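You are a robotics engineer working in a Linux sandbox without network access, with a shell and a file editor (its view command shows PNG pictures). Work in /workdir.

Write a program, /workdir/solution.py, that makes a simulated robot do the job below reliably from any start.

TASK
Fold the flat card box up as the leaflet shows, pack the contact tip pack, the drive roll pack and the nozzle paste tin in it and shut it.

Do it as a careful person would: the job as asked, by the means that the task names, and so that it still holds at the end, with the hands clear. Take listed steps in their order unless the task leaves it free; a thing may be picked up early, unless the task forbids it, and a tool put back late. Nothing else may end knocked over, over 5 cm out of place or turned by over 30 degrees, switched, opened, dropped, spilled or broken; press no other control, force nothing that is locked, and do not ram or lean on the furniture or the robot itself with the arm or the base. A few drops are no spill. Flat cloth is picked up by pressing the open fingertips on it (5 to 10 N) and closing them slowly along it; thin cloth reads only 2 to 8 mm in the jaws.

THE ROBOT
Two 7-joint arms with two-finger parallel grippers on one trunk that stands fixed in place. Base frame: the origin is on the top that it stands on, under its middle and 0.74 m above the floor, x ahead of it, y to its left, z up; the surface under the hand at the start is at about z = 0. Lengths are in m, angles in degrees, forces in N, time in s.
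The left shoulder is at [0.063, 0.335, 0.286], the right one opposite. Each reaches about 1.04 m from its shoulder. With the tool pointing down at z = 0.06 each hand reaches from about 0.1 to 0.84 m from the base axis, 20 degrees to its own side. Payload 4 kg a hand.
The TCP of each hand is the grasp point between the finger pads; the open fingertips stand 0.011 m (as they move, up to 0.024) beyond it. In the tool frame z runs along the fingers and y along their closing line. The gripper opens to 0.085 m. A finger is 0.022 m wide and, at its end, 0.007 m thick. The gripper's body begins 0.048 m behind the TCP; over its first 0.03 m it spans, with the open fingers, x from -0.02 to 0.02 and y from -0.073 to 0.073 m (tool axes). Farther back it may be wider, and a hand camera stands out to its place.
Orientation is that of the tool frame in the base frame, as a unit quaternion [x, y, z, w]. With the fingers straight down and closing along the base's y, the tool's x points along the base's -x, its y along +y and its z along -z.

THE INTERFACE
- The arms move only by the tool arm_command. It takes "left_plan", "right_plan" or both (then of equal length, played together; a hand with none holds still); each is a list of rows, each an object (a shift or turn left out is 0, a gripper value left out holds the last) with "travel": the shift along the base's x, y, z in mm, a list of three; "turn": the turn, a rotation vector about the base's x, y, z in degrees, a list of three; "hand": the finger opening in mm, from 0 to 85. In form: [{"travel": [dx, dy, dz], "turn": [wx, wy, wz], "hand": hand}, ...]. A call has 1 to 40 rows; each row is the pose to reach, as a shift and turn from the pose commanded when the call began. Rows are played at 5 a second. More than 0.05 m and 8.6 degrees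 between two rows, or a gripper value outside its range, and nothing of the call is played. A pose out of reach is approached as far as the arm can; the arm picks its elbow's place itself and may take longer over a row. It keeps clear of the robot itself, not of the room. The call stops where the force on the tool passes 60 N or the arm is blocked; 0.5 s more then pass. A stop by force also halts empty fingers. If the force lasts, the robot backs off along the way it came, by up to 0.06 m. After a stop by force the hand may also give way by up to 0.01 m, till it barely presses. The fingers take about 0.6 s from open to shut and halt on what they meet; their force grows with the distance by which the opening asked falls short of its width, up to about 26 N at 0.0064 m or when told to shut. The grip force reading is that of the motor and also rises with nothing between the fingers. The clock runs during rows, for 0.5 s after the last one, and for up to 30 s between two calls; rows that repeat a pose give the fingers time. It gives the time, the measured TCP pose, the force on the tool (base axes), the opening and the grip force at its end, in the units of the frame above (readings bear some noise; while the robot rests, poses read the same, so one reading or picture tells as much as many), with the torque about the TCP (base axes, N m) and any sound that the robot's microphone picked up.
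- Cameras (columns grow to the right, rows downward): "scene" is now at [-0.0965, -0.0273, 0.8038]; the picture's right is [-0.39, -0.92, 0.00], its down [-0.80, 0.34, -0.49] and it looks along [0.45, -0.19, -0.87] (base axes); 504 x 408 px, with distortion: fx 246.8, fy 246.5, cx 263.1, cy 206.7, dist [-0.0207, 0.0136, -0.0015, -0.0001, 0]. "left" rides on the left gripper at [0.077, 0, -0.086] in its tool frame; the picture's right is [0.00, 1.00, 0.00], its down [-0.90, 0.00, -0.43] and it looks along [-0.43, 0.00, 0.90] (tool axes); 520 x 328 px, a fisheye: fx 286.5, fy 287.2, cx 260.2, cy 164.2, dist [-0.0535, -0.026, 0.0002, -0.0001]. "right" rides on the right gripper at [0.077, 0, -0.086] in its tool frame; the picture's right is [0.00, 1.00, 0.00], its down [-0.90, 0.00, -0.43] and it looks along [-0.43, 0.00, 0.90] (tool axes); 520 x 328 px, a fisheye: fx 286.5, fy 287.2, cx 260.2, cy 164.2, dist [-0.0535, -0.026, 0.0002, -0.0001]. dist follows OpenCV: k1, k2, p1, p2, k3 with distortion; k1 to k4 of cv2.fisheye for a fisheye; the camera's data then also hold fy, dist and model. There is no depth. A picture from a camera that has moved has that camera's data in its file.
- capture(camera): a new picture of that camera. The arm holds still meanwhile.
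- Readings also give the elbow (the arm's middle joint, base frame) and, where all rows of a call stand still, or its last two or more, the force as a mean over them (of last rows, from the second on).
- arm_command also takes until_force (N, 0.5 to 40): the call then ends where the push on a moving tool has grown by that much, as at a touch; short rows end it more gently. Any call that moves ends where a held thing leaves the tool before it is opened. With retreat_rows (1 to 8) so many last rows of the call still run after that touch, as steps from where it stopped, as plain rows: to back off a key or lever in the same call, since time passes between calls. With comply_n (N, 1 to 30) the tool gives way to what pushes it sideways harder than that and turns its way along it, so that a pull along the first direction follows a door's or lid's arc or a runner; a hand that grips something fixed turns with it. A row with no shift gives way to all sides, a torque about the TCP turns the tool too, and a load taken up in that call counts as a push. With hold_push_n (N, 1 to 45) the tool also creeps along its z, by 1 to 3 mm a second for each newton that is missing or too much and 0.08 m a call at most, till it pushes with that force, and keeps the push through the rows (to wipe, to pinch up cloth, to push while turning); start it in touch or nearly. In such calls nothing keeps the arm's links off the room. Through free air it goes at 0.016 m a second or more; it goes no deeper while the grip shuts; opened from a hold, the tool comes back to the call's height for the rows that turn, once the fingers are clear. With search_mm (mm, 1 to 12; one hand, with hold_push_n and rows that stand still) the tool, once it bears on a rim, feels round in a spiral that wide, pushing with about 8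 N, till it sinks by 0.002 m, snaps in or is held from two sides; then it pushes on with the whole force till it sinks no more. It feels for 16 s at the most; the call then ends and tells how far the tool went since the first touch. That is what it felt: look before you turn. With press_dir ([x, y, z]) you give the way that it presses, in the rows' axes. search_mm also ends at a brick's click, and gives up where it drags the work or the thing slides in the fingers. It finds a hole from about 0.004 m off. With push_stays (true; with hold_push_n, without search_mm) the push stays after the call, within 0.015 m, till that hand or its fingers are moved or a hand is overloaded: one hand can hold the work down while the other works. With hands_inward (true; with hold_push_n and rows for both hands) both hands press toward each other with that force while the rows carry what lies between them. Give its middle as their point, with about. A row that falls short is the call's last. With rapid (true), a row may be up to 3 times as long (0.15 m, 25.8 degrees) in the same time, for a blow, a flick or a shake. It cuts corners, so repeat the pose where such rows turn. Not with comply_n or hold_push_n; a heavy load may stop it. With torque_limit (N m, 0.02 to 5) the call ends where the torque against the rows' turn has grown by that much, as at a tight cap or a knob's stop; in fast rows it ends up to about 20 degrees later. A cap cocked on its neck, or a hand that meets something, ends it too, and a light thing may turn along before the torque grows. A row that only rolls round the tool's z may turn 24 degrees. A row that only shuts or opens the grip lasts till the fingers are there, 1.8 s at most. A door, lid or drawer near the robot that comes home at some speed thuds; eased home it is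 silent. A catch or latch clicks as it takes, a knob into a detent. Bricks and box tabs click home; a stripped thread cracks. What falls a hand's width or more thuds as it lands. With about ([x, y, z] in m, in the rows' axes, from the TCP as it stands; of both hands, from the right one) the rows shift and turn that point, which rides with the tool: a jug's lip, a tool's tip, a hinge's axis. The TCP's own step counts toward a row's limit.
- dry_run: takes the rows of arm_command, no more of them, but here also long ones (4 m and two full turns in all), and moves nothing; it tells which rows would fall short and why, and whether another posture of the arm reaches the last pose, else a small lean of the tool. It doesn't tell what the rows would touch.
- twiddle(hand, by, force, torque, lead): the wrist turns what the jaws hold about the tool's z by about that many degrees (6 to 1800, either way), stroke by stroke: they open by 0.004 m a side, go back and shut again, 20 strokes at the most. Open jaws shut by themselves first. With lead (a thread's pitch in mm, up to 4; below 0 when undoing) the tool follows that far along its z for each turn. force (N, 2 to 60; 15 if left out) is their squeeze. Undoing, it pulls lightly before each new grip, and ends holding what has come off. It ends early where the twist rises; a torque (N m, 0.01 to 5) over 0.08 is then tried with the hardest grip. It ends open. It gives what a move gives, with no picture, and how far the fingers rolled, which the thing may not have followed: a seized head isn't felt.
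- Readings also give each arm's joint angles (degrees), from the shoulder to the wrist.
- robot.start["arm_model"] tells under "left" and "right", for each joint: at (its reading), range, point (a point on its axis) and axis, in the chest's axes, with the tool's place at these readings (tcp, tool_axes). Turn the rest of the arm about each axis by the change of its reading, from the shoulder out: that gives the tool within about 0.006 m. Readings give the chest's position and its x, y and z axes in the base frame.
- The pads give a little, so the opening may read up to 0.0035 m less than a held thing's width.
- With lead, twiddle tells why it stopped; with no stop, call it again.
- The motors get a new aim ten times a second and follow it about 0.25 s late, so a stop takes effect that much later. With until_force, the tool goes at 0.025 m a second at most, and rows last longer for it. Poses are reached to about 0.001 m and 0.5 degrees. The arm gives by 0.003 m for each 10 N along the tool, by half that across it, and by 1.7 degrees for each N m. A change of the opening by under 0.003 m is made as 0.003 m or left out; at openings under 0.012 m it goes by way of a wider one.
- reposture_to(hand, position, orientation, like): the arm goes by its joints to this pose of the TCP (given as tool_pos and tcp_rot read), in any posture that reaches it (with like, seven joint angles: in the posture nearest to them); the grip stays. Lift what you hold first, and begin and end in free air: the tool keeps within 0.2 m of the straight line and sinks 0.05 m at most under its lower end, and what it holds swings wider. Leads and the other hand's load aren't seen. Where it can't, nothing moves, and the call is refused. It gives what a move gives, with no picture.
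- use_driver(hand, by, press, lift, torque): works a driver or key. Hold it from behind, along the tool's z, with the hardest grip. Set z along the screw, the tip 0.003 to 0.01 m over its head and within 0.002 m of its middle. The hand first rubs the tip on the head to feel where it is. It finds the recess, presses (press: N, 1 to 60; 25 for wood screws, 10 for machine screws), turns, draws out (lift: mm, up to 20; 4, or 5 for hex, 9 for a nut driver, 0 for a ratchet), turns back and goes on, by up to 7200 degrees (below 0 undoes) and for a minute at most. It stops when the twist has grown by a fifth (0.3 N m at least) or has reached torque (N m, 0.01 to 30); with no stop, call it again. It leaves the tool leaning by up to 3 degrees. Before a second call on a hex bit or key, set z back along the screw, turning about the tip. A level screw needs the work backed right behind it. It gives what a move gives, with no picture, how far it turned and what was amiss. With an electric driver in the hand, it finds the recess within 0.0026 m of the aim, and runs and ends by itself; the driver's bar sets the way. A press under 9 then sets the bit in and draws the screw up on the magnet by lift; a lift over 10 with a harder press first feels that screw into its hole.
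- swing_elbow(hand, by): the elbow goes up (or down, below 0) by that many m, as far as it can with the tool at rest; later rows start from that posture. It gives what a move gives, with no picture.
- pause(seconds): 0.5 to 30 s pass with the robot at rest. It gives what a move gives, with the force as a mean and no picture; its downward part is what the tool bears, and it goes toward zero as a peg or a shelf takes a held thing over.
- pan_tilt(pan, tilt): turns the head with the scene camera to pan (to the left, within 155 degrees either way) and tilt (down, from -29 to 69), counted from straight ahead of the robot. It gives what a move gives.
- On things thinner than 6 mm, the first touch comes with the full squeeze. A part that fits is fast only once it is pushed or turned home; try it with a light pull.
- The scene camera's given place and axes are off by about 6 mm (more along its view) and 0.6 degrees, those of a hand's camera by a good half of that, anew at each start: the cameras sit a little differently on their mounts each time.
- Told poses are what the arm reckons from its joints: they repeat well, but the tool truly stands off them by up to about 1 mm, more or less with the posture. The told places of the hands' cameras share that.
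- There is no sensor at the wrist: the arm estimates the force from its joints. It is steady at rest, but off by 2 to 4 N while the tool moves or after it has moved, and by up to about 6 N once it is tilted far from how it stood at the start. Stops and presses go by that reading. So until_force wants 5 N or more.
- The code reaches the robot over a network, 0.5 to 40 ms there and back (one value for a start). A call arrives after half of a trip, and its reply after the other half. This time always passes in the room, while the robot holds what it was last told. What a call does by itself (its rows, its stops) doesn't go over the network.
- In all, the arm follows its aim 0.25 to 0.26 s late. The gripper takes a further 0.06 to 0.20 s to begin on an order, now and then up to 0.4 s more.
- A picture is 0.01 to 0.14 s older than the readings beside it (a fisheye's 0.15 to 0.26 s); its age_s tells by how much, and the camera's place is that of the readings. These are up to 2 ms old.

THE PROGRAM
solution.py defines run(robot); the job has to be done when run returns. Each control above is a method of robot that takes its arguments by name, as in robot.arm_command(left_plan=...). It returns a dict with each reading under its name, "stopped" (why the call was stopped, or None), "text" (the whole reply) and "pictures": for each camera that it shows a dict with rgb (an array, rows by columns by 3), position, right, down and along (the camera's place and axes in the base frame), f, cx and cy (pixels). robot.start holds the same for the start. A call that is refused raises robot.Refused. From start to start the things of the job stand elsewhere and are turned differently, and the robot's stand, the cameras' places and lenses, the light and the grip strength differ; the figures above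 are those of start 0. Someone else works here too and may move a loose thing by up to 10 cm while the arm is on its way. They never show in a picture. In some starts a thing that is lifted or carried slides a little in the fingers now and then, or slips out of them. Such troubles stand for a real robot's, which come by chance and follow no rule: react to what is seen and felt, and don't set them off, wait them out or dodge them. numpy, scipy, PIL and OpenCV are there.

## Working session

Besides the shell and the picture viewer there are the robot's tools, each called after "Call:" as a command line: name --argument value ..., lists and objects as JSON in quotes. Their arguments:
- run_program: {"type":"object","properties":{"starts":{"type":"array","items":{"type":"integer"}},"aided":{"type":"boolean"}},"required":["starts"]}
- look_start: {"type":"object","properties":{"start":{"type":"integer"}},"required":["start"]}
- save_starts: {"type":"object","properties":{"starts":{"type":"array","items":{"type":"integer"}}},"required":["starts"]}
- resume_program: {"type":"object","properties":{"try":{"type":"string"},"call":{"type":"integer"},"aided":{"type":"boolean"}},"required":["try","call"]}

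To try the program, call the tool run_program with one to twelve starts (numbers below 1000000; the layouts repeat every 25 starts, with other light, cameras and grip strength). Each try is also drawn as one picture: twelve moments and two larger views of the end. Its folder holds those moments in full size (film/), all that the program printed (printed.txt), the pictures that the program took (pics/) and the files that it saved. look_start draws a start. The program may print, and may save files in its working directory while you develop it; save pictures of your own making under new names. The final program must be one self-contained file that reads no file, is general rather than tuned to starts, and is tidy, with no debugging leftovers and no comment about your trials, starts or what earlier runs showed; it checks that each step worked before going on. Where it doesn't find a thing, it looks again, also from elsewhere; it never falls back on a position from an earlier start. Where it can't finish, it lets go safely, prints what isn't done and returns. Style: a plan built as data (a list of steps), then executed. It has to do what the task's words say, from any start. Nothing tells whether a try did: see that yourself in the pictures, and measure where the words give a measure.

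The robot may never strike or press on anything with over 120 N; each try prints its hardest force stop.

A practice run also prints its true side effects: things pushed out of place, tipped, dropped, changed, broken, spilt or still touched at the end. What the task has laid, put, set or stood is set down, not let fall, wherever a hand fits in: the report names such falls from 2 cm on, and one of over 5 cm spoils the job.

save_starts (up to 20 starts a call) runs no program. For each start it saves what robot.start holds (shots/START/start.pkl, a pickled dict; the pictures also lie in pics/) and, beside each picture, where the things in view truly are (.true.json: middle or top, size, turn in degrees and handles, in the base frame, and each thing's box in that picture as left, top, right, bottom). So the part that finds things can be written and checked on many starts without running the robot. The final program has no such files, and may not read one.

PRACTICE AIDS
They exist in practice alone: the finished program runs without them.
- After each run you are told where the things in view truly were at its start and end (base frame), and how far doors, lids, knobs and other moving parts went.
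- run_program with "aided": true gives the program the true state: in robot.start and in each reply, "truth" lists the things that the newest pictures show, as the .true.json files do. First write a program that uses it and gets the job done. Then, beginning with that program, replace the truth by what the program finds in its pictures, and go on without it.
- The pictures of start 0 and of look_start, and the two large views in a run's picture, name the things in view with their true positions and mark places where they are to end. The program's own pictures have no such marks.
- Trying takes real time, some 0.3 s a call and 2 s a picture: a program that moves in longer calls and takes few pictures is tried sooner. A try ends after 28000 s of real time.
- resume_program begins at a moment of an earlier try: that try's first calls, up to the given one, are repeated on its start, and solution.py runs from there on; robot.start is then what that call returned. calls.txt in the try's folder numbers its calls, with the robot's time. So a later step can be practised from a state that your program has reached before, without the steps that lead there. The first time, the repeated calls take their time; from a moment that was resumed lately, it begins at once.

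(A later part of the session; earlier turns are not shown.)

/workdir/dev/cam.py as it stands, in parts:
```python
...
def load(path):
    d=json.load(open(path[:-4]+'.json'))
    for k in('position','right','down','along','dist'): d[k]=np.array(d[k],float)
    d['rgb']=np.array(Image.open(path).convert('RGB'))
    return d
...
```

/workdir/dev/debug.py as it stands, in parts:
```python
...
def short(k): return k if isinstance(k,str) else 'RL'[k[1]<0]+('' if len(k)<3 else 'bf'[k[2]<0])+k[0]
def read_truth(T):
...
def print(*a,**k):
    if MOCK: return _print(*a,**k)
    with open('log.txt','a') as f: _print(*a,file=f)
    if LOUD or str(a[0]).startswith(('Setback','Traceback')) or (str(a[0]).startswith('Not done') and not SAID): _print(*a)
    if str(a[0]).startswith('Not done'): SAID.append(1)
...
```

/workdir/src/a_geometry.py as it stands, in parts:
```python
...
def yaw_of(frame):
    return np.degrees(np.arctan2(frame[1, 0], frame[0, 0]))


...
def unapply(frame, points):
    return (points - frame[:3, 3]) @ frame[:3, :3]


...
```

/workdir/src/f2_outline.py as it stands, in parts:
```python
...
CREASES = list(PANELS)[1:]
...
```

```bash
cd /workdir && for s in 7 24 13 14 17; do echo == $s; grep -n -B2 -A9 "choice roll" runs/070_start$s/log.txt | head -13; done; grep -h "top lag\|catch off" runs/070_start*/log.txt | paste - - | head -60
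```

```text
== 7
42-  look 22 t365 1.5 m0.96 sd0.9 err [-0.6  0.2] -0.0 Lfear 91(92) c19
43-Done: fold the left front ear in 365.1 cpu 27
44:choice roll the front wall over the ears and lock it 0.73 left [   0. -202.    3.] [-0.4  0.  -0.9] hold [ 0.  25.   7.8] [ 0.3 -0.3 -0.9]
45-  look 23 t383 1.5 m0.98 sd0.8 err [ 0.  -0.2] -0.1
46-   catch off -2.7 [12.9  0.   2.5] table 0.0
47-   top lag 7.1 10.3
48-   lock 7 9.6 [-4.2  5.4 13.7] 
49-   lock 5 9.1 [-8.   5.   7.9] 
50-   lock 8 9.1 [-7.2  5.2 11. ] 
51-  look 24 t426 1.5 m0.97 sd1.0 err [-0.5 -0. ] 0.1 front 51(52) c64 top 45(31)! c37 inner 57(71)! c31
52-Setback: it did not work out to roll the front wall over the ears and lock it
53:choice roll the front wall over the ears and lock it 0.73 left [   0. -202.    3.] [-0.4  0.  -0.9] hold [ 0.  25.   7.8] [ 0.3 -0.3 -0.9]
54-  look 25 t432 1.5 m0.98 sd1.0 err [-0.4 -0.1] -0.0 top 45(31)! inner 57(71)!
== 24
45-  look 23 t370 1.5 m0.97 sd1.1 err [ 0.4 -0.6] 0.3
46-  look 24 t378 1.5 m0.96 sd1.3 err [0.6 0.6] -0.7
47:choice roll the front wall over the ears and lock it 0.54 left [ -15. -202.    3.] [-0.4  0.  -0.9] hold [ 0.  25.   7.8] [ 0.3 -0.3 -0.9]
48-  look 25 t395 1.5 m0.98 sd0.8 err [ 0.  -0.4] -0.6
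49-   catch off -2.7 [16.8  2.3  4.6] table -0.1
50-   top lag 9.0 8.0
51-   lock 7 7.1 [ 1.2 16.  34.4] 
52-   lock 5 5.2 [ 3.1 11.6 34. ] 
53-   lock 8 9.9 [ 2.2 13.  33.4] 
54-  look 26 t440 LOST 6 m0.51 sd5.3 err [  0.6 -25.1] -1.6 front 90(56)! c15? top 82(7)! c5? inner 98(26)! c8? Rside 83(82) c14 Rbear 92(92) c4 Rfear 93(92) c-0 Lside 90(90) c18 Lbear 94(94) c2 Lfear 93(92) c-0
55-Setback: the box is not where it was
56-Setback: the box does not look as it should
== 13
59-  look 31 t486 1.5 m0.98 sd1.0 err [-0.3  0.7] -0.5
60-  look 32 t494 1.5 m0.97 sd1.3 err [-0.2 -0.1] 0.3
61:choice roll the front wall over the ears and lock it 0.74 right [   0. -202.    3.] [-0.4  0.  -0.9] hold [ 0.  25.   7.8] [-0.  -0.4 -0.9]
62-  look 33 t509 1.5 m0.97 sd0.9 err [0.4 0.4] 0.2
63-   catch off -2.1 [16.7 -1.3  4.1] table -0.1
64-   top lag 1.0 3.1
65-   ! 538.4 heard: click, click
66-   lock 7 9.6 [-0.9 -3.   9. ]  click, click
67-  look 34 t543 1.5 m0.97 sd1.1 err [0.2 0. ] 0.3 front 90(90) c156 top 70(80)! c8 inner 106(99) c7
68-Done: roll the front wall over the ears and lock it 543.1 cpu 36
69-slide left 0.92 [ 0. 44.] 0 pinch
70-  look 35 t563 1.5 m0.97 sd1.1 err [-0.2 -0.2] 0.3 Lbear 90(98)
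== 14
43-  look 23 t374 1.5 m0.98 sd0.9 err [-0.2 -0.2] -0.2 Lbear 95(92) c7
44-Done: fold the left back ear in 374.4 cpu 26
45:choice roll the front wall over the ears and lock it 0.74 right [ -15. -202.    3.] [ 0.2  0.  -1. ] hold [ 0.  25.   7.8] [-0.3 -0.3 -0.9]
46-  look 24 t400 1.5 m0.98 sd0.8 err [-0.5  0. ] -0.2
47-   catch off -2.4 [14.6  1.4  3.1] table -0.2
48-   top lag 6.2 9.9
49-   ! 431.1 heard: click, click
50-   lock 7 9.5 [-3.7  0.1  6.9]  click, click
51-  look 25 t436 1.5 m0.98 sd0.8 err [ 0.5 -0.6] -0.3 front 93(90) c167 top 76(82) c1 inner 96(97) c0?
52-Done: roll the front wall over the ears and lock it 435.9 cpu 29
53-slide right 0.92 [  0. -66.] -18 pinch
54-  look 26 t451 1.5 m0.98 sd1.0 err [0.2 0. ] -0.2
== 17
66-  look 37 t520 1.5 m0.98 sd1.0 err [-0.9  0. ] -0.4
67-  look 38 t529 1.5 m0.97 sd1.2 err [-0.6 -0.3] -0.2
68:choice roll the front wall over the ears and lock it 0.74 right [   0. -202.    3.] [-0.4  0.  -0.9] hold [ 0.  25.   7.8] [ 0.3 -0.3 -0.9]
69-  look 39 t544 1.5 m0.98 sd0.9 err [-0.6 -0.2] -0.2
70-   catch off -1.8 [13.3 -0.   5.8] table -0.0
71-   top lag 0.8 4.7
72-   ! 571.3 stopped in row 27 (right hand): the held thing left the tool; the commanded pose is now the measured one
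73-   ! 575.6 heard: click, click
74-   lock 7 9.7 [-1.2  0.5 10.1]  click, click
75-  look 40 t580 1.5 m0.98 sd1.2 err [-1.1 -0.1] -0.1 front 90(90) c192 top 92(81)! c8? inner 98(98) c5
76-Done: roll the front wall over the ears and lock it 580.3 cpu 37
77-choice fold the back wall up and lay the lid back 0.43 left [-25. 332.   3.] [-0.2  0.  -1. ] hold [-25.    0.    7.8] [-0.3  0.3 -0.9]
   catch off -3.0 [14.9  0.7  3.8] table -0.1	   top lag 0.3 0.9
   catch off -2.6 [14.5  1.6  6.1] table -0.4	   top lag 5.7 12.0
   catch off -1.9 [12.3 -1.1  3.2] table -0.3	   top lag 3.4 7.9
   catch off -2.7 [16.5 -0.7  4.8] table -0.3	   top lag 0.9 3.3
   catch off -2.8 [15.5  0.6  4.3] table -0.1	   top lag 6.0 10.4
   catch off -2.4 [14.5  0.5  4.4] table 0.0	   top lag 3.4 11.0
   catch off -2.1 [16.7 -1.3  4.1] table -0.1	   top lag 1.0 3.1
   catch off -2.6 [14.9 -2.9  3.8] table 0.0	   top lag 2.5 8.6
   catch off -2.3 [15.7 -1.   2.8] table -0.3	   top lag 4.1 7.8
   catch off -2.5 [17.6  1.   4.2] table -0.0	   top lag 10.4 9.1
   catch off -2.5 [13.7  0.3  4.8] table 0.1	   top lag 5.9 11.7
   catch off -2.2 [14.6 -0.1  4.6] table -0.3	   top lag 3.1 7.6
   catch off -2.4 [14.6  1.4  3.1] table -0.2	   top lag 6.2 9.9
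   catch off -3.0 [13.3 -1.3  5.8] table 0.2	   top lag -0.5 0.1
   catch off -0.4 [13.9 -0.9  3.9] table 0.2	   top lag 0.2 1.6
   catch off -0.4 [14.  -1.2  5.2] table 0.3	   top lag 0.9 1.5
   catch off -2.5 [16.3  0.3  5.6] table -0.3	   top lag 4.3 10.0
   catch off -2.3 [13.1  1.8  5.7] table -0.1	   top lag 3.2 9.6
   catch off -1.8 [13.3 -0.   5.8] table -0.0	   top lag 0.8 4.7
   catch off -2.6 [15.8 -1.8  8.3] table -0.1	   top lag 2.5 8.4
   catch off -2.2 [15.   0.   5.2] table -0.3	   top lag 4.1 10.0
   catch off -2.5 [14.5 -1.4  6.8] table -0.4	   top lag 4.8 9.9
   catch off -2.6 [15.   0.6  2.6] table 0.1	   top lag -0.2 -0.6
   catch off -2.6 [15.7 -0.4  5.5] table 0.0	   top lag 5.7 12.2
   catch off -1.8 [14.3  0.7  4.6] table -0.1	   top lag 3.4 8.0
   catch off -2.7 [16.8  2.3  4.6] table -0.1	   top lag 9.0 8.0
   catch off -3.7 [13.9  0.7  5.4] table -0.1	   top lag 3.8 8.6
   catch off -2.8 [15.7  1.7  3.1] table -0.2	   top lag 4.5 7.8
   catch off -2.9 [12.2 -0.7  4. ] table 0.0	   top lag 1.3 1.2
   catch off -4.2 [13.9  0.1  6.5] table -0.3	   top lag 3.8 7.2
   catch off -3.1 [15.  -0.2  4.5] table -0.2	   top lag 5.3 10.7
   catch off -2.7 [12.9  0.   2.5] table 0.0	   top lag 7.1 10.3
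```

```bash
cd /workdir && cat > dev/cb.py <<'EOF'
# contact log in the true box frame: dev/cb.py DIR t0 t1 [hand]
import sys,json,pickle
from load import *
d,t0,t1=sys.argv[1],float(sys.argv[2]),float(sys.argv[3]); hs=sys.argv[4:] or['left','right']
B=[]
with open(d+'/looks.pkl','rb') as f:
    while True:
        try: r=pickle.load(f)
        except Exception: break
        T=read_truth(r['truth'])
        if 'box' in T: B.append((r['reading']['clock'],T['box']))
box=[b for t,b in B if t<=t0+.1][-1] if any(t<=t0+.1 for t,b in B) else B[0][1]
print('box',box[:2,3],round(yaw_of(box)))
R=box[:3,:3]
for l in open(d+'/contact.txt'):
    r=json.loads(l)
    if t0<=r['t']<=t1 and r['h'] in hs:
        a,m=np.array(r['aim']),np.array(r['m']); print(r['t'],r['h'][0],'m',unapply(box,m[:3,3]),'aim-m',(a[:3,3]-m[:3,3])@R,'rot',np.degrees(Rotation.from_matrix(a[:3,:3]@m[:3,:3].T).as_rotvec())@R,'F',np.array(r['F'])@R,'w',round(r['w']*1000,1),(r['stop'] or '')[:30])
EOF
export OMP_NUM_THREADS=1 OPENBLAS_NUM_THREADS=1
python dev/cb.py runs/070_start6 498 524 left; python dev/cb.py runs/070_start7 400 426 left;  python dev/cb.py runs/070_start14 415 436 right; python dev/cb.py runs/070_start13 524 543 right
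```

```text
box [ 257. -278.] -172
500.4 l m [  -0.1 -124.9   67.6] aim-m [ 0.   0.4 -0.6] rot [ 0.1 -0.1  0.1] F [-0.4 -1.9 -1.4] w 0.0 
506.6 l m [ -0.4 -64.8  30.1] aim-m [  0.4  -6.3 -10.6] rot [-1.6  0.   0.1] F [ 0.7  2.9 14. ] w 36.5 
508.2 l m [ -0.5 -68.4  30. ] aim-m [ 0.5 -5.1 -9.7] rot [-0.6 -0.1  0. ] F [ 1.8  3.3 12.7] w 19.8 
510.8 l m [ -0.8 -73.1  25.7] aim-m [  0.9  -0.5 -14.4] rot [-0.1 -0.1  0. ] F [ 1.9 -8.7 23.7] w 9.3 
511.9 l m [  0.2 -72.2  19.2] aim-m [-0.2 -1.3  1.1] rot [-0.3 -0.1  0. ] F [-0.   4.1 -3.6] w 15.7 
514.7 l m [  0.4 -73.4  19.6] aim-m [-0.4 -0.1 -8.4] rot [0.1 0.1 0.1] F [ 1.  -4.2 11.8] w 9.3 
515.8 l m [  0.3 -72.6  19.5] aim-m [-0.3 -0.9  0.8] rot [-0.1  0.1  0.1] F [-0.2  4.2 -1.6] w 15.7 
518.2 l m [  0.3 -73.4  18.8] aim-m [-0.3 -0.1 -7.5] rot [-0.2  0.1  0.1] F [ 0.9 -3.6 13.4] w 9.3 
519.3 l m [  0.3 -72.7  19.3] aim-m [-0.2 -0.8  1. ] rot [-0.3  0.   0.1] F [ 0.5  2.9 -3.1] w 15.7 
520.8 l m [ -0.3 -74.3  84.9] aim-m [ 0.3  0.8 -0.3] rot [ 0.1 -0.1  0.1] F [-0.3  0.1 -0.6] w 29.4 
522.8 l m [ -0.2 -74.   84.4] aim-m [0.3 0.5 0.2] rot [ 0.2 -0.1  0.1] F [-0.2  0.  -0.3] w 29.4 
523.8 l m [ -0.2 -73.9  84.5] aim-m [0.3 0.4 0.1] rot [ 0.1 -0.1  0.1] F [-0.3 -0.1 -0.1] w 29.4 
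box [ 331. -408.] 136
402.8 l m [  -0.2 -124.2   72.3] aim-m [-0.  -0.1 -0.8] rot [0.1 0.  0.1] F [ 2.7 -1.3  2.3] w 0.0 
409.2 l m [ -0.3 -67.7  27.7] aim-m [ 0.1 -3.2 -3.7] rot [-0.5 -0.2  0.2] F [2.2 3.9 5.8] w 30.4 
411.2 l m [ -0.7 -72.3  27.4] aim-m [ 0.7 -0.9 -2.6] rot [-0.1 -0.2 -0.1] F [0.9 3.1 3.9] w 10.9 
413.3 l m [ -0.8 -72.8  26.2] aim-m [  0.8  -0.5 -10.4] rot [-0.2 -0.6 -0.2] F [ 6.8 -1.  13.7] w 9.6 
414.5 l m [  1.5 -70.2  23.1] aim-m [-1.5 -3.1  1.7] rot [-0.   0.1 -0. ] F [ 1.2  6.4 -1.4] w 15.2 
416.8 l m [  1.3 -72.9  22.9] aim-m [-1.3 -0.4 -7.3] rot [-0.1  0.2 -0.2] F [9.2 2.  7.9] w 9.1 
418.0 l m [  0.  -71.8  25. ] aim-m [-0.  -1.5 -0.2] rot [-0.3 -0.  -0.1] F [ 1.8  5.6 -1.2] w 15.7 
420.3 l m [ -0.5 -73.1  25.2] aim-m [ 0.5 -0.2 -9.5] rot [-0.2 -0.4 -0.1] F [ 8.8  1.3 11. ] w 9.1 
421.4 l m [  0.6 -71.8  24.1] aim-m [-0.6 -1.5  0.7] rot [ 0.1  0.1 -0.1] F [ 0.9  5.1 -0.3] w 15.2 
423.1 l m [ -0.1 -73.5  89.2] aim-m [-0.2  0.2 -0. ] rot [ 0.1  0.1 -0.1] F [0.8 1.9 0.4] w 30.1 
425.1 l m [ -0.2 -73.2  89.3] aim-m [-0.1 -0.  -0.1] rot [ 0.1  0.1 -0.1] F [0.9 1.8 0.2] w 30.1 
box [ 348. -362.] 93
420.1 r m [ -15.6 -124.4   69.1] aim-m [-0.2  0.1 -0. ] rot [0.3 0.  0.1] F [ 0.4 -4.  -1.6] w 0.0 
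426.5 r m [-15.7 -68.5  23.6] aim-m [ 0.1 -2.3 -2. ] rot [-0.3 -0.2  0.1] F [0.1 4.7 6.7] w 29.6 
428.0 r m [-15.8 -71.6  24.8] aim-m [ 0.1 -1.7 -2.4] rot [-0.1  0.1  0.1] F [0.8 4.5 6.9] w 9.1 
431.1 r m [-15.8 -72.1  16.1] aim-m [ 0.1 -1.2 -2.8] rot [-0.2  0.   0.1] F [0.3 3.7 6.9] w 9.5 
432.7 r m [-15.5 -72.6  86.6] aim-m [-0.1 -0.7  0.1] rot [-0.1 -0.1  0.1] F [ 0.1  0.1 -0.4] w 30.0 
434.9 r m [-15.4 -72.6  86.6] aim-m [-0.1 -0.7  0.1] rot [-0.2  0.   0.1] F [-0.2  0.  -0.4] w 30.0 
435.9 r m [-15.4 -72.6  86.7] aim-m [-0.1 -0.7 -0. ] rot [-0.2  0.   0.1] F [-0.1  0.2 -0.5] w 30.0 
box [ 241. -294.] 3
528.4 r m [   0.7 -124.3   71.8] aim-m [ 0.1 -0.  -0.4] rot [ 0.1 -0.  -0.1] F [-1.2 -5.3 -1.5] w 0.0 
534.4 r m [  0.2 -68.7  25.7] aim-m [ 0.3 -2.1 -1.8] rot [-0.4 -0.1 -0.1] F [-1.4  2.5  6.2] w 30.0 
535.9 r m [  0.7 -73.7  27.2] aim-m [ 0.1  0.4 -2.6] rot [ 0.2 -0.3 -0.2] F [-1.6 -2.6  8.1] w 9.1 
538.4 r m [  1.  -73.5  18.8] aim-m [-0.2  0.2 -3.2] rot [ 0.3 -0.1  0.1] F [-1.1 -2.9  9. ] w 9.6 
539.9 r m [  0.5 -72.7  89.4] aim-m [ 0.  -0.6 -0.4] rot [0.  0.1 0. ] F [ 0.1 -0.4 -2.2] w 30.0 
542.1 r m [  0.7 -72.8  89. ] aim-m [-0.2 -0.5 -0. ] rot [ 0.  -0.1  0. ] F [ 0.3 -0.4 -2.3] w 30.0 
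```

View /workdir/runs/070_start7/film.png

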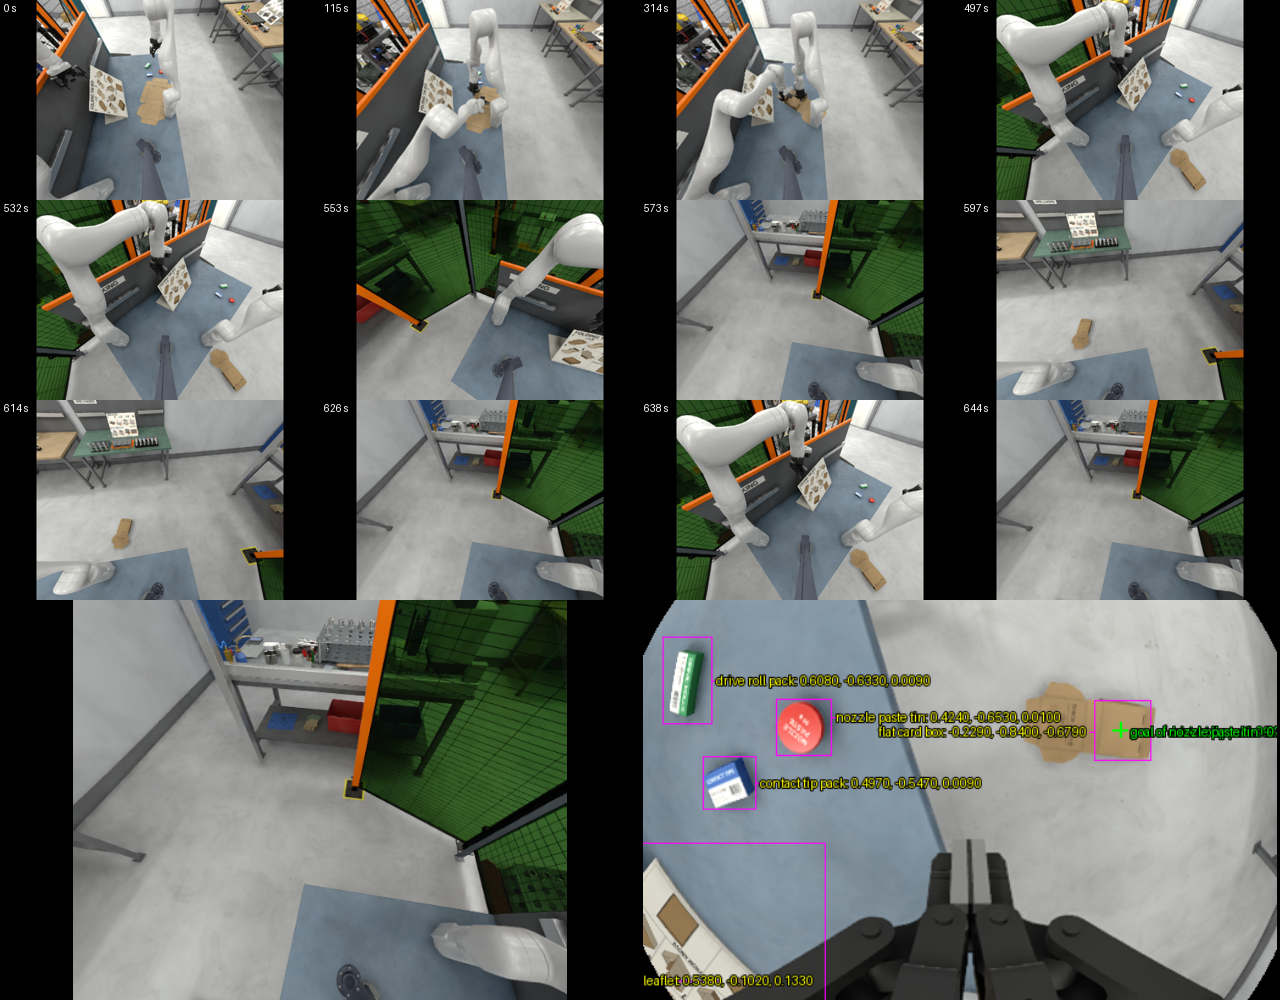

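```bash
cd /workdir && cat > dev/tr.py <<'EOF'
# true angles over time: dev/tr.py DIR t0 t1
import sys,pickle
from load import *
def truths(d):
    out={}
    with open(d+'/looks.pkl','rb') as f:
        while True:
            try: r=pickle.load(f)
            except Exception: break
            out.setdefault(r['reading']['clock'],[]).extend(r['truth'])
    return {t:read_truth(v) for t,v in out.items()}
if __name__=='__main__':
    d,t0,t1=sys.argv[1],float(sys.argv[2]),float(sys.argv[3])
    for t,T in truths(d).items():
        if t0<=t<=t1 and 'box' in T: print(t,T['box'][:2,3],round(yaw_of(T['box'])),'tilt',T['tilt'],' '.join(f"{short(k)}={T['angles'][k]:.0f}" for k in CREASES if k in T['angles'] and abs(T['angles'][k])>.5))
EOF
export OMP_NUM_THREADS=1 OPENBLAS_NUM_THREADS=1
for a in "6 470 530" "10 465 520" "7 370 430" "24 385 445" "13 500 545" "14 390 440" "17 535 585"; do set -- $a; echo == $1; python dev/tr.py runs/070_start$1 $2 $3; done; grep -n "capture\|pause" runs/070_start6/calls.txt | awk -F'[ :]+' '{print}' | sed -n 100,112p
```

```text
== 6
479.9 [ 257. -278.] -172 tilt 0 Rside=83 Rbear=92 Rfear=92 Lside=90 Lbear=92 Lfear=92
523.8 [ 257. -278.] -172 tilt 0 front=52 top=31 inner=72 Rside=88 Rbear=92 Rfear=89 Lside=90 Lbear=92 Lfear=90
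== 10
471.9 [ 269. -278.] 178 tilt 0 Rside=83 Rbear=92 Rfear=92 Lside=90 Lbear=97 Lfear=92
515.0 [ 269. -277.] 178 tilt 0 front=52 top=30 inner=72 Rside=88 Rbear=92 Rfear=89 Lside=90 Lbear=97 Lfear=90
== 7
382.6 [ 331. -408.] 136 tilt 0 Rside=90 Rbear=93 Rfear=93 Lside=86 Lbear=92 Lfear=92
426.1 [ 331. -408.] 136 tilt 0 front=52 top=31 inner=71 Rside=90 Rbear=92 Rfear=90 Lside=88 Lbear=92 Lfear=89
== 24
395.0 [ 277. -435.] 109 tilt 0 Rside=82 Rbear=92 Rfear=92 Lside=90 Lbear=94 Lfear=92
439.6 [ 254. -444.] 110 tilt 0 front=56 top=7 inner=26 Rside=82 Rbear=92 Rfear=92 Lside=90 Lbear=94 Lfear=92
== 13
508.9 [ 241. -294.] 3 tilt 0 Rside=90 Rbear=92 Rfear=92 Lside=88 Lbear=98 Lfear=94
543.1 [ 242. -294.] 3 tilt 0 front=90 top=80 inner=99 Rside=91 Rbear=92 Rfear=90 Lside=91 Lbear=98 Lfear=90
== 14
400.1 [ 348. -362.] 93 tilt 0 Rside=90 Rbear=92 Rfear=92 Lside=88 Lbear=92 Lfear=92
435.9 [ 347. -364.] 93 tilt 0 front=90 top=82 inner=97 Rside=90 Rbear=92 Rfear=90 Lside=90 Lbear=92 Lfear=90
== 17
544.0 [ 232. -249.] 9 tilt 0 Rside=90 Rbear=93 Rfear=92 Lside=90 Lbear=92 Lfear=92
580.3 [ 233. -249.] 9 tilt 0 front=90 top=81 inner=98 Rside=90 Rbear=93 Rfear=90 Lside=90 Lbear=92 Lfear=90
246:246 396.8 s capture
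247:247 396.9 s capture
255:255 420.2 s pause
256:256 420.3 s capture
257:257 420.4 s capture
258:258 420.4 s capture
267:267 440.1 s pause
268:268 440.1 s capture
269:269 440.2 s capture
270:270 440.3 s capture
274:274 449.3 s pause
275:275 449.4 s capture
276:276 449.4 s capture
```

```bash
cd /workdir && export OMP_NUM_THREADS=1 OPENBLAS_NUM_THREADS=1
for a in "6 30 480" "10 30 472" "7 30 383" "24 30 396" "13 30 510" "14 30 401" "17 30 545"; do set -- $a; echo == $1; python dev/tr.py runs/070_start$1 $2 $3 | sed 's/.*tilt [0-9.]* //' | uniq ; done
```

```text
== 6

Rside=91 Rbear=-37 Rfear=-37
Rside=90 Rbear=-37 Rfear=-37
Rside=90 Rbear=-37 Rfear=-37 Lside=92 Lbear=-38 Lfear=-38
Rside=90 Rfear=-37 Lside=92 Lbear=-38 Lfear=-38
Rside=90 Rbear=-37 Rfear=-37 Lside=85 Lbear=92 Lfear=-38
Rside=82 Rbear=92 Rfear=-37 Lside=85 Lbear=92 Lfear=-38
Rside=82 Rbear=92 Rfear=-36 Lside=90 Lbear=92 Lfear=-38
lid=-1 Rside=83 Rbear=92 Rfear=92 Lside=90 Lbear=92 Lfear=-38
lid=-1 Rside=83 Rbear=92 Rfear=92 Lside=85 Lbear=92 Lfear=92
Rside=83 Rbear=92 Rfear=92 Lside=85 Lbear=92 Lfear=92
Rside=83 Rbear=92 Rfear=92 Lside=90 Lbear=92 Lfear=92
== 10

Rside=92 Rbear=-38 Rfear=-38
Rside=92 Rbear=-38 Rfear=-38 Lside=92 Lbear=-40 Lfear=-40
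Rside=82 Rbear=92 Rfear=-38 Lside=90 Lbear=-40 Lfear=-40
Rside=82 Rbear=92 Rfear=-38 Lside=85 Lbear=-40 Lfear=92
Rside=90 Rbear=92 Rfear=-38 Lside=85 Lbear=-40 Lfear=92
Rside=90 Rbear=92 Rfear=-38 Lside=90 Lbear=-40 Lfear=92
Rside=83 Rbear=92 Rfear=92 Lside=90 Lbear=-40 Lfear=92
Rside=83 Rbear=92 Rfear=92 Lside=86 Lbear=92 Lfear=92
Rside=83 Rbear=92 Rfear=92 Lside=86 Lbear=97 Lfear=92
Rside=83 Rbear=92 Rfear=92 Lside=90 Lbear=97 Lfear=92
== 7

Rside=92 Rbear=-38 Rfear=-38
Rside=90 Rbear=-38 Rfear=-38
Rside=90 Rbear=-38 Rfear=-38 Lside=92 Lbear=-40 Lfear=-40
Rside=83 Rbear=93 Rfear=-38 Lside=92 Lbear=-40 Lfear=-40
Rside=83 Rbear=93 Rfear=-38 Lside=86 Lbear=92 Lfear=-40
Rside=90 Rbear=93 Rfear=93 Lside=86 Lbear=92 Lfear=-40
Rside=90 Rbear=93 Rfear=93 Lside=90 Lbear=92 Lfear=-40
Rside=90 Rbear=93 Rfear=93 Lside=86 Lbear=92 Lfear=92
== 24

Rside=92 Rbear=-38 Rfear=-38
Rside=90 Rbear=-38 Rfear=-38
Rside=90 Rbear=-38 Rfear=-38 Lside=92 Lbear=-40 Lfear=-40
Rside=90 Rbear=-38 Rfear=-38 Lside=85 Lbear=-40 Lfear=92
Rside=85 Rbear=92 Rfear=-38 Lside=85 Lbear=-40 Lfear=92
Rside=85 Rbear=92 Rfear=-38 Lside=90 Lbear=-40 Lfear=92
Rside=85 Rbear=92 Rfear=-38 Lside=86 Lbear=94 Lfear=92
Rside=82 Rbear=92 Rfear=92 Lside=86 Lbear=94 Lfear=92
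Rside=82 Rbear=92 Rfear=92 Lside=90 Lbear=94 Lfear=92
== 13

Lside=92 Lbear=-39 Lfear=-39
Lside=90 Lbear=-39 Lfear=-39
Rside=92 Rbear=-39 Rfear=-39 Lside=90 Lbear=-39 Lfear=-39
Rside=84 Rbear=-39 Rfear=92 Lside=90 Lbear=-39 Lfear=-39
Rside=84 Rbear=-39 Rfear=92 Lside=84 Lbear=-39 Lfear=94
Rside=86 Rbear=93 Rfear=92 Lside=84 Lbear=-39 Lfear=94
Rside=90 Rbear=92 Rfear=92 Lside=84 Lbear=-39 Lfear=94
Rside=90 Rbear=92 Rfear=92 Lside=90 Lbear=-39 Lfear=94
Rside=88 Rbear=92 Rfear=92 Lside=85 Lbear=92 Lfear=94
Rside=87 Rbear=92 Rfear=92 Lside=88 Lbear=98 Lfear=94
Rside=90 Rbear=92 Rfear=92 Lside=88 Lbear=98 Lfear=94
== 14

Rside=94 Rbear=-41 Rfear=-41
Rside=93 Rbear=-41 Rfear=-41 Lside=92 Lbear=-39 Lfear=-40
Rside=84 Rbear=92 Rfear=-41 Lside=89 Lbear=-39 Lfear=-39
Rside=86 Rbear=92 Rfear=92 Lside=89 Lbear=-39 Lfear=-39
Rside=90 Rbear=92 Rfear=92 Lside=89 Lbear=-39 Lfear=-39
Rside=90 Rbear=92 Rfear=92 Lside=86 Lbear=-39 Lfear=92
Rside=90 Rbear=92 Rfear=92 Lside=88 Lbear=92 Lfear=92
== 17

Rside=92 Rbear=-39 Rfear=-39
Rside=90 Rbear=-39 Rfear=-39
Rside=90 Rbear=-39 Rfear=-39 Lside=92 Lbear=-40 Lfear=-40
Rside=90 Rbear=-39 Rfear=-39 Lside=83 Lbear=92 Lfear=-40
Rside=90 Rbear=-39 Rfear=-39 Lside=90 Lbear=92 Lfear=-40
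Rside=84 Rbear=-39 Rfear=92 Lside=90 Lbear=92 Lfear=-40
Rside=84 Rbear=-39 Rfear=92 Lside=87 Lbear=92 Lfear=92
Rside=84 Rbear=-39 Rfear=92 Lside=90 Lbear=92 Lfear=92
Rside=90 Rbear=-39 Rfear=92 Lside=90 Lbear=92 Lfear=92
Rside=83 Rbear=94 Rfear=92 Lside=90 Lbear=92 Lfear=92
Rside=90 Rbear=93 Rfear=92 Lside=90 Lbear=92 Lfear=92
```

```bash
cd /workdir && export OMP_NUM_THREADS=1 OPENBLAS_NUM_THREADS=1
for s in 13 17; do echo == $s; grep -v "stops so far" runs/070_start$s/log.txt | grep -B3 -A12 -m1 "choice shut"; done; grep -h "choice shut" runs/068*/log.txt runs/066*/log.txt
```

```text
== 13
  look 65 t996 1.5 m0.91 sd1.4 err [-0.9 -0.7] 0.1
   in box [-24.1  40.8] -174
Done: pack the nozzle paste tin 996.8 cpu 59
choice shut the lid and tuck it in 0.73 right [  0.  299.6  23.1] [ 0.4  0.  -0.9] hold [  0. -81.  54.] [ 0.   0.4 -0.9]
  look 66 t1014 1.5 m0.97 sd1.0 err [-0.5 -0.2] -0.3
   ! 1027.5 stopped in row 11 (right hand): the force on the tool passed its limit at 68 N (the readings are from after the stop); the commanded pose is now the measured one
Setback: the arm stopped in row 11 (right hand): the force on the tool passed its limit at 68 N (the readings are from after the stop); the commanded pose is now the measured one
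  look 67 t1030 12 m0.94 sd1.1 err [0.9 1.2] 0.1 back 66(64) c5 lid 54(56) c40 flap 82(69)! c1 Lbear 90(98)
Setback: it did not work out to shut the lid and tuck it in
choice shut the lid and tuck it in 0.73 right [  0.  299.6  23.1] [ 0.4  0.  -0.9] hold [  0. -81.  54.] [ 0.   0.4 -0.9]
  look 68 t1039 6 m0.87 sd1.3 err [0.3 0.4] 0.2 back 5 c2 lid 51(24)! c4 flap 48(69)! c4 Rwing 90(92) c0 Lbear 90(98) Lwing 87(94) c1
   ! 1055.7 stopped in row 11 (right hand): the force on the tool passed its limit at 70 N (the readings are from after the stop); the commanded pose is now the measured one
Setback: the arm stopped in row 11 (right hand): the force on the tool passed its limit at 70 N (the readings are from after the stop); the commanded pose is now the measured one
  look 69 t1058 1.5 m0.95 sd1.1 err [0.6 1.9] 0.3 back 69(66) c11 lid 52(56) c46 flap 87(69)! c1? Lbear 90(98) Lwing 87(94)
Setback: it did not work out to shut the lid and tuck it in
choice shut the lid and tuck it in 0.73 right [  0.  299.6  23.1] [ 0.4  0.  -0.9] hold [  0. -81.  54.] [ 0.   0.4 -0.9]
== 17
  look 63 t981 1.5 m0.96 sd1.2 err [-1.   0.7] 0.1
   in box [-24.   39.4] 180
Done: pack the nozzle paste tin 982.2 cpu 55
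choice shut the lid and tuck it in 0.44 right [  0.  299.6  23.1] [ 0.4  0.  -0.9] hold [  0.  -81.   55.5] [ 0.2  0.4 -0.9]
  look 64 t1000 1.5 m0.98 sd0.9 err [0.4 0.6] 0.1
   ! 1014.1 stopped in row 11 (right hand): the force on the tool passed its limit at 64 N (the readings are from after the stop); the commanded pose is now the measured one
Setback: the arm stopped in row 11 (right hand): the force on the tool passed its limit at 64 N (the readings are from after the stop); the commanded pose is now the measured one
  look 65 t1016 1.5 m0.84 sd1.0 err [1.8 5.7] 0.8 back 72(65) c12 lid 51(56) c6 flap 87(69)! c-0?
Setback: it did not work out to shut the lid and tuck it in
choice shut the lid and tuck it in 0.44 right [  0.  299.6  23.1] [ 0.4  0.  -0.9] hold [  0.  -81.   55.5] [ 0.2  0.4 -0.9]
  look 66 t1023 6 m0.96 sd1.2 err [1.2 0.7] 0.0 back 36 c2 lid 9(23)! c42 flap 73(69) c11 Rwing 93(93) c6 Lwing 93(92) c-2
   ! 1041.1 stopped in row 11 (right hand): the force on the tool passed its limit at 65 N (the readings are from after the stop); the commanded pose is now the measured one
Setback: the arm stopped in row 11 (right hand): the force on the tool passed its limit at 65 N (the readings are from after the stop); the commanded pose is now the measured one
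  look 67 t1043 LOST 6 m0.65 sd5.3 err [2.3 5.7] -1.0 back 89(67)! c23? lid 92(55)! c2? flap 87(69)! c11? Rwing 93(93) c3 Lwing 93(92) c2
Setback: the box is not where it was
Setback: the box does not look as it should
choice shut the lid and tuck it in 0.62 right [  0.  299.6  21.7] [ 0.2  0.  -1. ] hold [ -0.  -81.   55.5] [-0.2  0.4 -0.9]
choice shut the lid and tuck it in 0.62 left [ -0.  299.6  23.1] [-0.4  0.  -0.9] hold [  0.  -81.   56.6] [ 0.4  0.4 -0.8]
choice shut the lid and tuck it in 0.71 left [  0.  299.6  20. ] [ 0.  0. -1.] hold [  0.  -81.   56.6] [ 0.4  0.4 -0.8]
choice shut the lid and tuck it in 0.65 right [  0.  299.6  20. ] [ 0.  0. -1.] hold [  0.  -81.   56.6] [ 0.4  0.4 -0.8]
choice shut the lid and tuck it in 0.81 right [  0.  299.6  21.7] [ 0.2  0.  -1. ] hold [ -0.  -81.   56.6] [-0.4  0.4 -0.8]
choice shut the lid and tuck it in 0.62 left [ -0.  299.6  23.1] [-0.4  0.  -0.9] hold [  0.  -81.   56.6] [ 0.4  0.4 -0.8]
```

```bash
cd /workdir && export OMP_NUM_THREADS=1 OPENBLAS_NUM_THREADS=1
python dev/cb.py runs/070_start13 1014 1030; python dev/cb.py runs/070_start17 1000 1016; python dev/tr.py runs/070_start13 1000 1060; ls runs/070_start13/film runs/070_start17/film; cat src/b_arm.py | sed -n 1,103p
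```

```text
box [ 243. -294.] 174
1015.2 l m [ -1.2 -80.   59.7] aim-m [ 0.3 -1.2  0.4] rot [ 0.1  0.  -0.1] F [-1.2  1.8  0.2] w 0.0 
1015.2 r m [ -1.4 302.2 113. ] aim-m [ 0.1 -0.3  0. ] rot [0.1 0.  0.1] F [-0.5  1.3 -0.7] w 0.0 
1016.4 l m [ -1.4 -81.8  53.1] aim-m [ 1.8 -1.3 -5.4] rot [-0.3 -0.3 -0.3] F [-1.1 -1.9  9.9] w 0.0 
1016.4 r m [ -1.4 302.2 113.1] aim-m [ 0.1 -0.3 -0.1] rot [0.1 0.  0.1] F [-0.4  1.3 -0.6] w 0.0 
1024.9 l m [ -1.4 -81.9  53.1] aim-m [ 1.8 -1.2 -5.4] rot [-0.3 -0.3 -0.3] F [-1.1 -2.   9.9] w 0.0 
1024.9 r m [ -0.   97.3 163.5] aim-m [-0.1 -0.2 -0. ] rot [-0.1 -0.1 -0.3] F [ 0.7  3.1 -0.1] w 0.0 
1027.5 l m [ -2.2 -87.   54.2] aim-m [ 2.6  3.9 -6.5] rot [ 0.1 -0.1 -0.5] F [-0.8 -1.4  3.5] w 0.0 stopped in row 11 (right hand)
1027.5 r m [ -1.1  65.3 114.7] aim-m [  0.7 -19.1 -26.9] rot [-1.3  1.  -0.8] F [0.6 2.3 1.4] w 0.0 stopped in row 11 (right hand)
1028.8 l m [ -4.4 -90.5  85.4] aim-m [ 2.2  3.5 -5.4] rot [-0.1 -0.  -0.3] F [-2.2  1.4 -1.9] w 0.0 
1028.8 r m [ -1.1  65.7 115.1] aim-m [ 0.  -0.4 -0.4] rot [ 0.1 -0.2  0.1] F [1.4 2.7 0.5] w 0.0 
1029.9 l m [ -4.1 -90.6  84.8] aim-m [ 1.9  3.6 -4.8] rot [ 0.  -0.1 -0.4] F [-2.3  1.4 -1.7] w 0.0 
1029.9 r m [ -1.1  65.7 115.1] aim-m [ 0.  -0.4 -0.4] rot [ 0.1 -0.2  0.1] F [1.6 2.6 0.6] w 0.0 
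box [235.  17.] -180
1001.3 l m [  0.6 -80.8  61.3] aim-m [-0.1  0.3  0.2] rot [ 0.1  0.3 -0.2] F [ 0.2 -0.   1.5] w 0.0 
1001.3 r m [ -2.3 303.1 113.1] aim-m [ 0.7  0.3 -0. ] rot [ 0.1 -0.1  0.2] F [0.5 0.3 0.3] w 0.0 
1002.2 l m [  1.7 -80.6  53.7] aim-m [-0.7 -0.  -1.6] rot [-0.1  0.2 -0.1] F [-0.7  0.8  6.5] w 0.0 
1002.2 r m [ -2.3 303.2 113. ] aim-m [0.7 0.2 0.1] rot [ 0.1 -0.1  0.2] F [0.5 0.3 0.3] w 0.0 
1002.9 l m [  1.8 -80.4  53.3] aim-m [-0.8 -0.2 -3. ] rot [-0.3  0.3 -0.1] F [ 0.3  0.3 12.9] w 0.0 
1002.9 r m [ -2.3 303.1 113. ] aim-m [0.7 0.3 0.1] rot [ 0.1 -0.1  0.2] F [0.5 0.3 0.2] w 0.0 
1011.5 l m [  1.6 -80.6  53.3] aim-m [-0.6 -0.  -3. ] rot [-0.3  0.3 -0.1] F [-0.1  0.  13. ] w 0.0 
1011.5 r m [  0.5  97.6 163.4] aim-m [-0.2  0.3  0.1] rot [ 0.1 -0.1  0.1] F [ 0.7  2.4 -1.4] w 0.0 
1014.1 l m [  1.2 -84.6  54.3] aim-m [-0.2  4.  -3.9] rot [ 0.1  0.2 -0.3] F [-1.7 -2.8  5.5] w 0.0 stopped in row 11 (right hand)
1014.1 r m [  0.4  67.1 116.1] aim-m [ -0.1 -20.1 -28.2] rot [-1.2  1.3 -0.5] F [ 1.7 -0.   1. ] w 0.0 stopped in row 11 (right hand)
1015.4 l m [  1.2 -87.1  82.6] aim-m [-0.   2.4 -2.6] rot [ 0.1 -0.  -0.2] F [-0.3 -0.8 -1.1] w 0.0 
1015.4 r m [ -0.1  67.2 116.8] aim-m [ 0.5 -0.1 -0.7] rot [ 0.2 -0.3  0.1] F [1.7 0.2 1.4] w 0.0 
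1013.8 [ 243. -294.] 174 tilt 0 front=90 top=81 inner=99 back=8 lid=9 flap=68 Rside=91 Rbear=92 Rwing=92 Lside=91 Lbear=95 Lwing=94
1029.9 [ 246. -286.] 174 tilt 0 front=90 top=81 inner=98 back=64 lid=56 flap=69 Rbear=93 Rwing=92 Lside=91 Lbear=98 Lwing=94
1038.7 [ 246. -285.] 174 tilt 0 front=90 top=81 inner=98 lid=24 flap=69 Rside=91 Rbear=93 Rwing=92 Lside=91 Lbear=98 Lwing=94
1058.0 [ 248. -278.] 174 tilt 0 front=90 top=81 inner=98 back=66 lid=56 flap=69 Rbear=93 Rwing=92 Lside=91 Lbear=98 Lwing=94
runs/070_start13/film:
00_0s.png
01_162s.png
02_384s.png
03_663s.png
04_782s.png
05_894s.png
06_958s.png
07_996s.png
08_1039s.png
09_1120s.png
10_1181s.png
11_1241s.png

runs/070_start17/film:
00_0s.png
01_731s.png
02_948s.png
03_1093s.png
04_1148s.png
05_1177s.png
06_1229s.png
07_1256s.png
08_1267s.png
09_1292s.png
10_1312s.png
11_1320s.png
# ---------------------------------------------------------------- the arms

SHOULDER = {"left": vec(60, 330, 285.8), "right": vec(60, -330, 285.8)}
JOINT_SIGN = {"left": vec(-1, 1, 1, 1, 1, 1, 1), "right": vec(1, 1, -1, 1, -1, 1, -1)}
JOINT_LOW = vec(-175, -126, -175, 2, -175, -117, -175)
JOINT_HIGH = vec(175, 126, 175, 145, 175, 117, 175)
UPPER_ARM, FOREARM, WRIST_TO_TIP, TCP_TO_TIP = 420.8, 314.3, 333.5, 24.0
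SWIVELS = vec(0, -15, 15, -30, 30, -50, 50)
ARM_RADIUS = 50
LENS_PLACE, LENS_AXIS = vec(77, 0, -110), vec(-0.43, 0, 0.9)

# Balls that cover the hand: x, y, distance behind the tip, radius, share of the opening added to y.
HAND_BALLS = np.array(
    [(0, side * y, back, radius, side * share) for side in (-1, 1) for y, back, radius, share in
     ((3.5, 10, 10, .5), (4, 29, 12, .5), (12, 52, 18, .5), (40, 84, 24, .13), (32, 108, 26, .15))]
    + [(0, 0, 85, 24, 0), (0, 0, 135, 41, 0), (-38, 0, 127, 24, 0), (78, 0, 124, 25, 0), (57, -24, 178, 30, 0),
       (57, 24, 178, 30, 0), (0, 0, 185, 47, 0), (0, 0, 235, 48, 0), (0, 0, 285, 50, 0), (0, 0, 333, 54, 0)])
BALL_RADII = np.r_[HAND_BALLS[:, 3], np.full(9, ARM_RADIUS)]


def tip_retreat(opening):
    """How far the fingertips draw back along the hand as they open."""
    return 57.15 * (0.9947 - np.sqrt(1 - (opening / 114.3 - 0.103) ** 2))


def swing(first, second):
    """Rotation about z by one angle and then about y by another, in radians."""
    return spin_matrix(first, 0, 1) @ spin_matrix(second, 2, 0)


def forward(hand, joints):
    """Hand poses and elbows for joint angles."""
    q = np.moveaxis(np.radians(joints * JOINT_SIGN[hand]), -1, 0)
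    upper = swing(q[0], q[1])
    fore = upper @ swing(q[2], q[3])
    tool = fore @ swing(q[4], q[5]) @ spin_matrix(q[6], 0, 1) * vec(-1, -1, 1)
    elbow = SHOULDER[hand] + UPPER_ARM * upper[..., 2]
    poses = np.zeros(tool.shape[:-2] + (4, 4))
    poses[..., :3, :3], poses[..., 3, 3] = tool, 1
    poses[..., :3, 3] = elbow + FOREARM * fore[..., 2] + WRIST_TO_TIP * tool[..., 2]
    return poses, elbow


def inverse(hand, poses, swivels=SWIVELS):
    """Joint angles [..., swivel, wrist flip, 7], elbows [..., swivel, 3] and the reach to spare."""
    reach = poses[..., None, :3, 3] - WRIST_TO_TIP * poses[..., None, :3, 2] - SHOULDER[hand]
    length = np.linalg.norm(reach, axis=-1, keepdims=True)
    line, span = reach / length, np.clip(length, 120, UPPER_ARM + FOREARM - 0.5)
    along = (UPPER_ARM ** 2 - FOREARM ** 2 + span ** 2) / (2 * span)
    up = unit(Z - line * line[..., 2:])
    cosine, sine = cos_sin(swivels[:, None])
    upper = along * line + np.sqrt(UPPER_ARM ** 2 - along ** 2) * (cosine * up + sine * np.cross(line, up))
    ahead = np.where((upper[..., :2] * line[..., :2]).sum(-1) < 0, -1, 1)
    q1 = np.arctan2(ahead * upper[..., 1], ahead * upper[..., 0])
    q2 = ahead * np.arccos(np.clip(upper[..., 2] / UPPER_ARM, -1, 1))
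    frame = swing(q1, q2)
    fore = np.einsum("...ji,...j->...i", frame, unit(span * line - upper))
    q3, q4 = np.arctan2(fore[..., 1], fore[..., 0]), np.arccos(np.clip(fore[..., 2], -1, 1))
    rest = np.swapaxes(frame @ swing(q3, q4), -1, -2) @ (poses[..., None, :3, :3] * vec(-1, -1, 1))
    joints = [np.stack([q1, q2, q3, q4, np.arctan2(flip * rest[..., 1, 2], flip * rest[..., 0, 2]),
                        flip * np.arccos(np.clip(rest[..., 2, 2], -1, 1)),
                        np.arctan2(flip * rest[..., 2, 1], -flip * rest[..., 2, 0])], -1) for flip in (1, -1)]
    return (np.degrees(np.stack(joints, -2)) * JOINT_SIGN[hand], SHOULDER[hand] + upper,
            UPPER_ARM + FOREARM - length[..., 0, 0])


def nearest_posture(hand, target, joints):
    options = inverse(hand, target, np.arange(-120, 121, 2.))[0].reshape(-1, 7)
    return options[np.argmin(((options - joints) ** 2).sum(-1))]


def compliance(hand, joints):
    """How far the fingertips give under a force, as a matrix in mm for each N."""
    poses = forward(hand, np.vstack([joints, joints + 0.01 * np.eye(7)]))[0]
    levers, axes = (poses[1:, :3, 3] - poses[0, :3, 3]) / np.radians(0.01), poses[0, :3, :3]
    return 0.95e-6 * levers.T @ levers + axes @ np.diag([0.18, 0.18, 0.32]) @ axes.T


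def hand_balls(poses, opening):
    local = np.stack(np.broadcast_arrays(
        HAND_BALLS[:, 0], HAND_BALLS[:, 1] + HAND_BALLS[:, 4] * np.asarray(opening)[..., None], -HAND_BALLS[:, 2]), -1)
    return local @ np.swapaxes(poses[..., :3, :3], -1, -2) + poses[..., None, :3, 3]


def arm_balls(hand, poses, elbow):
    wrist = poses[..., :3, 3] - WRIST_TO_TIP * poses[..., :3, 2]
    return np.stack([elbow + share * (wrist - elbow) for share in (.8, .6, .4, .2, 0)]
                    + [elbow + share * (SHOULDER[hand] - elbow) for share in (.17, .34, .5, .67)], -2)


def body_balls(hand, joints, opening):
    poses, elbow = forward(hand, joints)
    return np.concatenate([hand_balls(poses, opening), arm_balls(hand, poses, elbow)], -2)


def body_gap(first, second):
    """Clearance between each of some bodies [n, balls, 3] and each of some others [m, balls, 3]."""
    a, b = first.reshape(-1, 3), second.reshape(-1, 3)
    gaps = np.sqrt(np.maximum((a * a).sum(1)[:, None] + (b * b).sum(1) - 2 * a @ b.T, 0))
    gaps = gaps.reshape(first.shape[:2] + second.shape[:2]) - BALL_RADII
    return (gaps.min(3) - BALL_RADII[:, None]).min(1)
```

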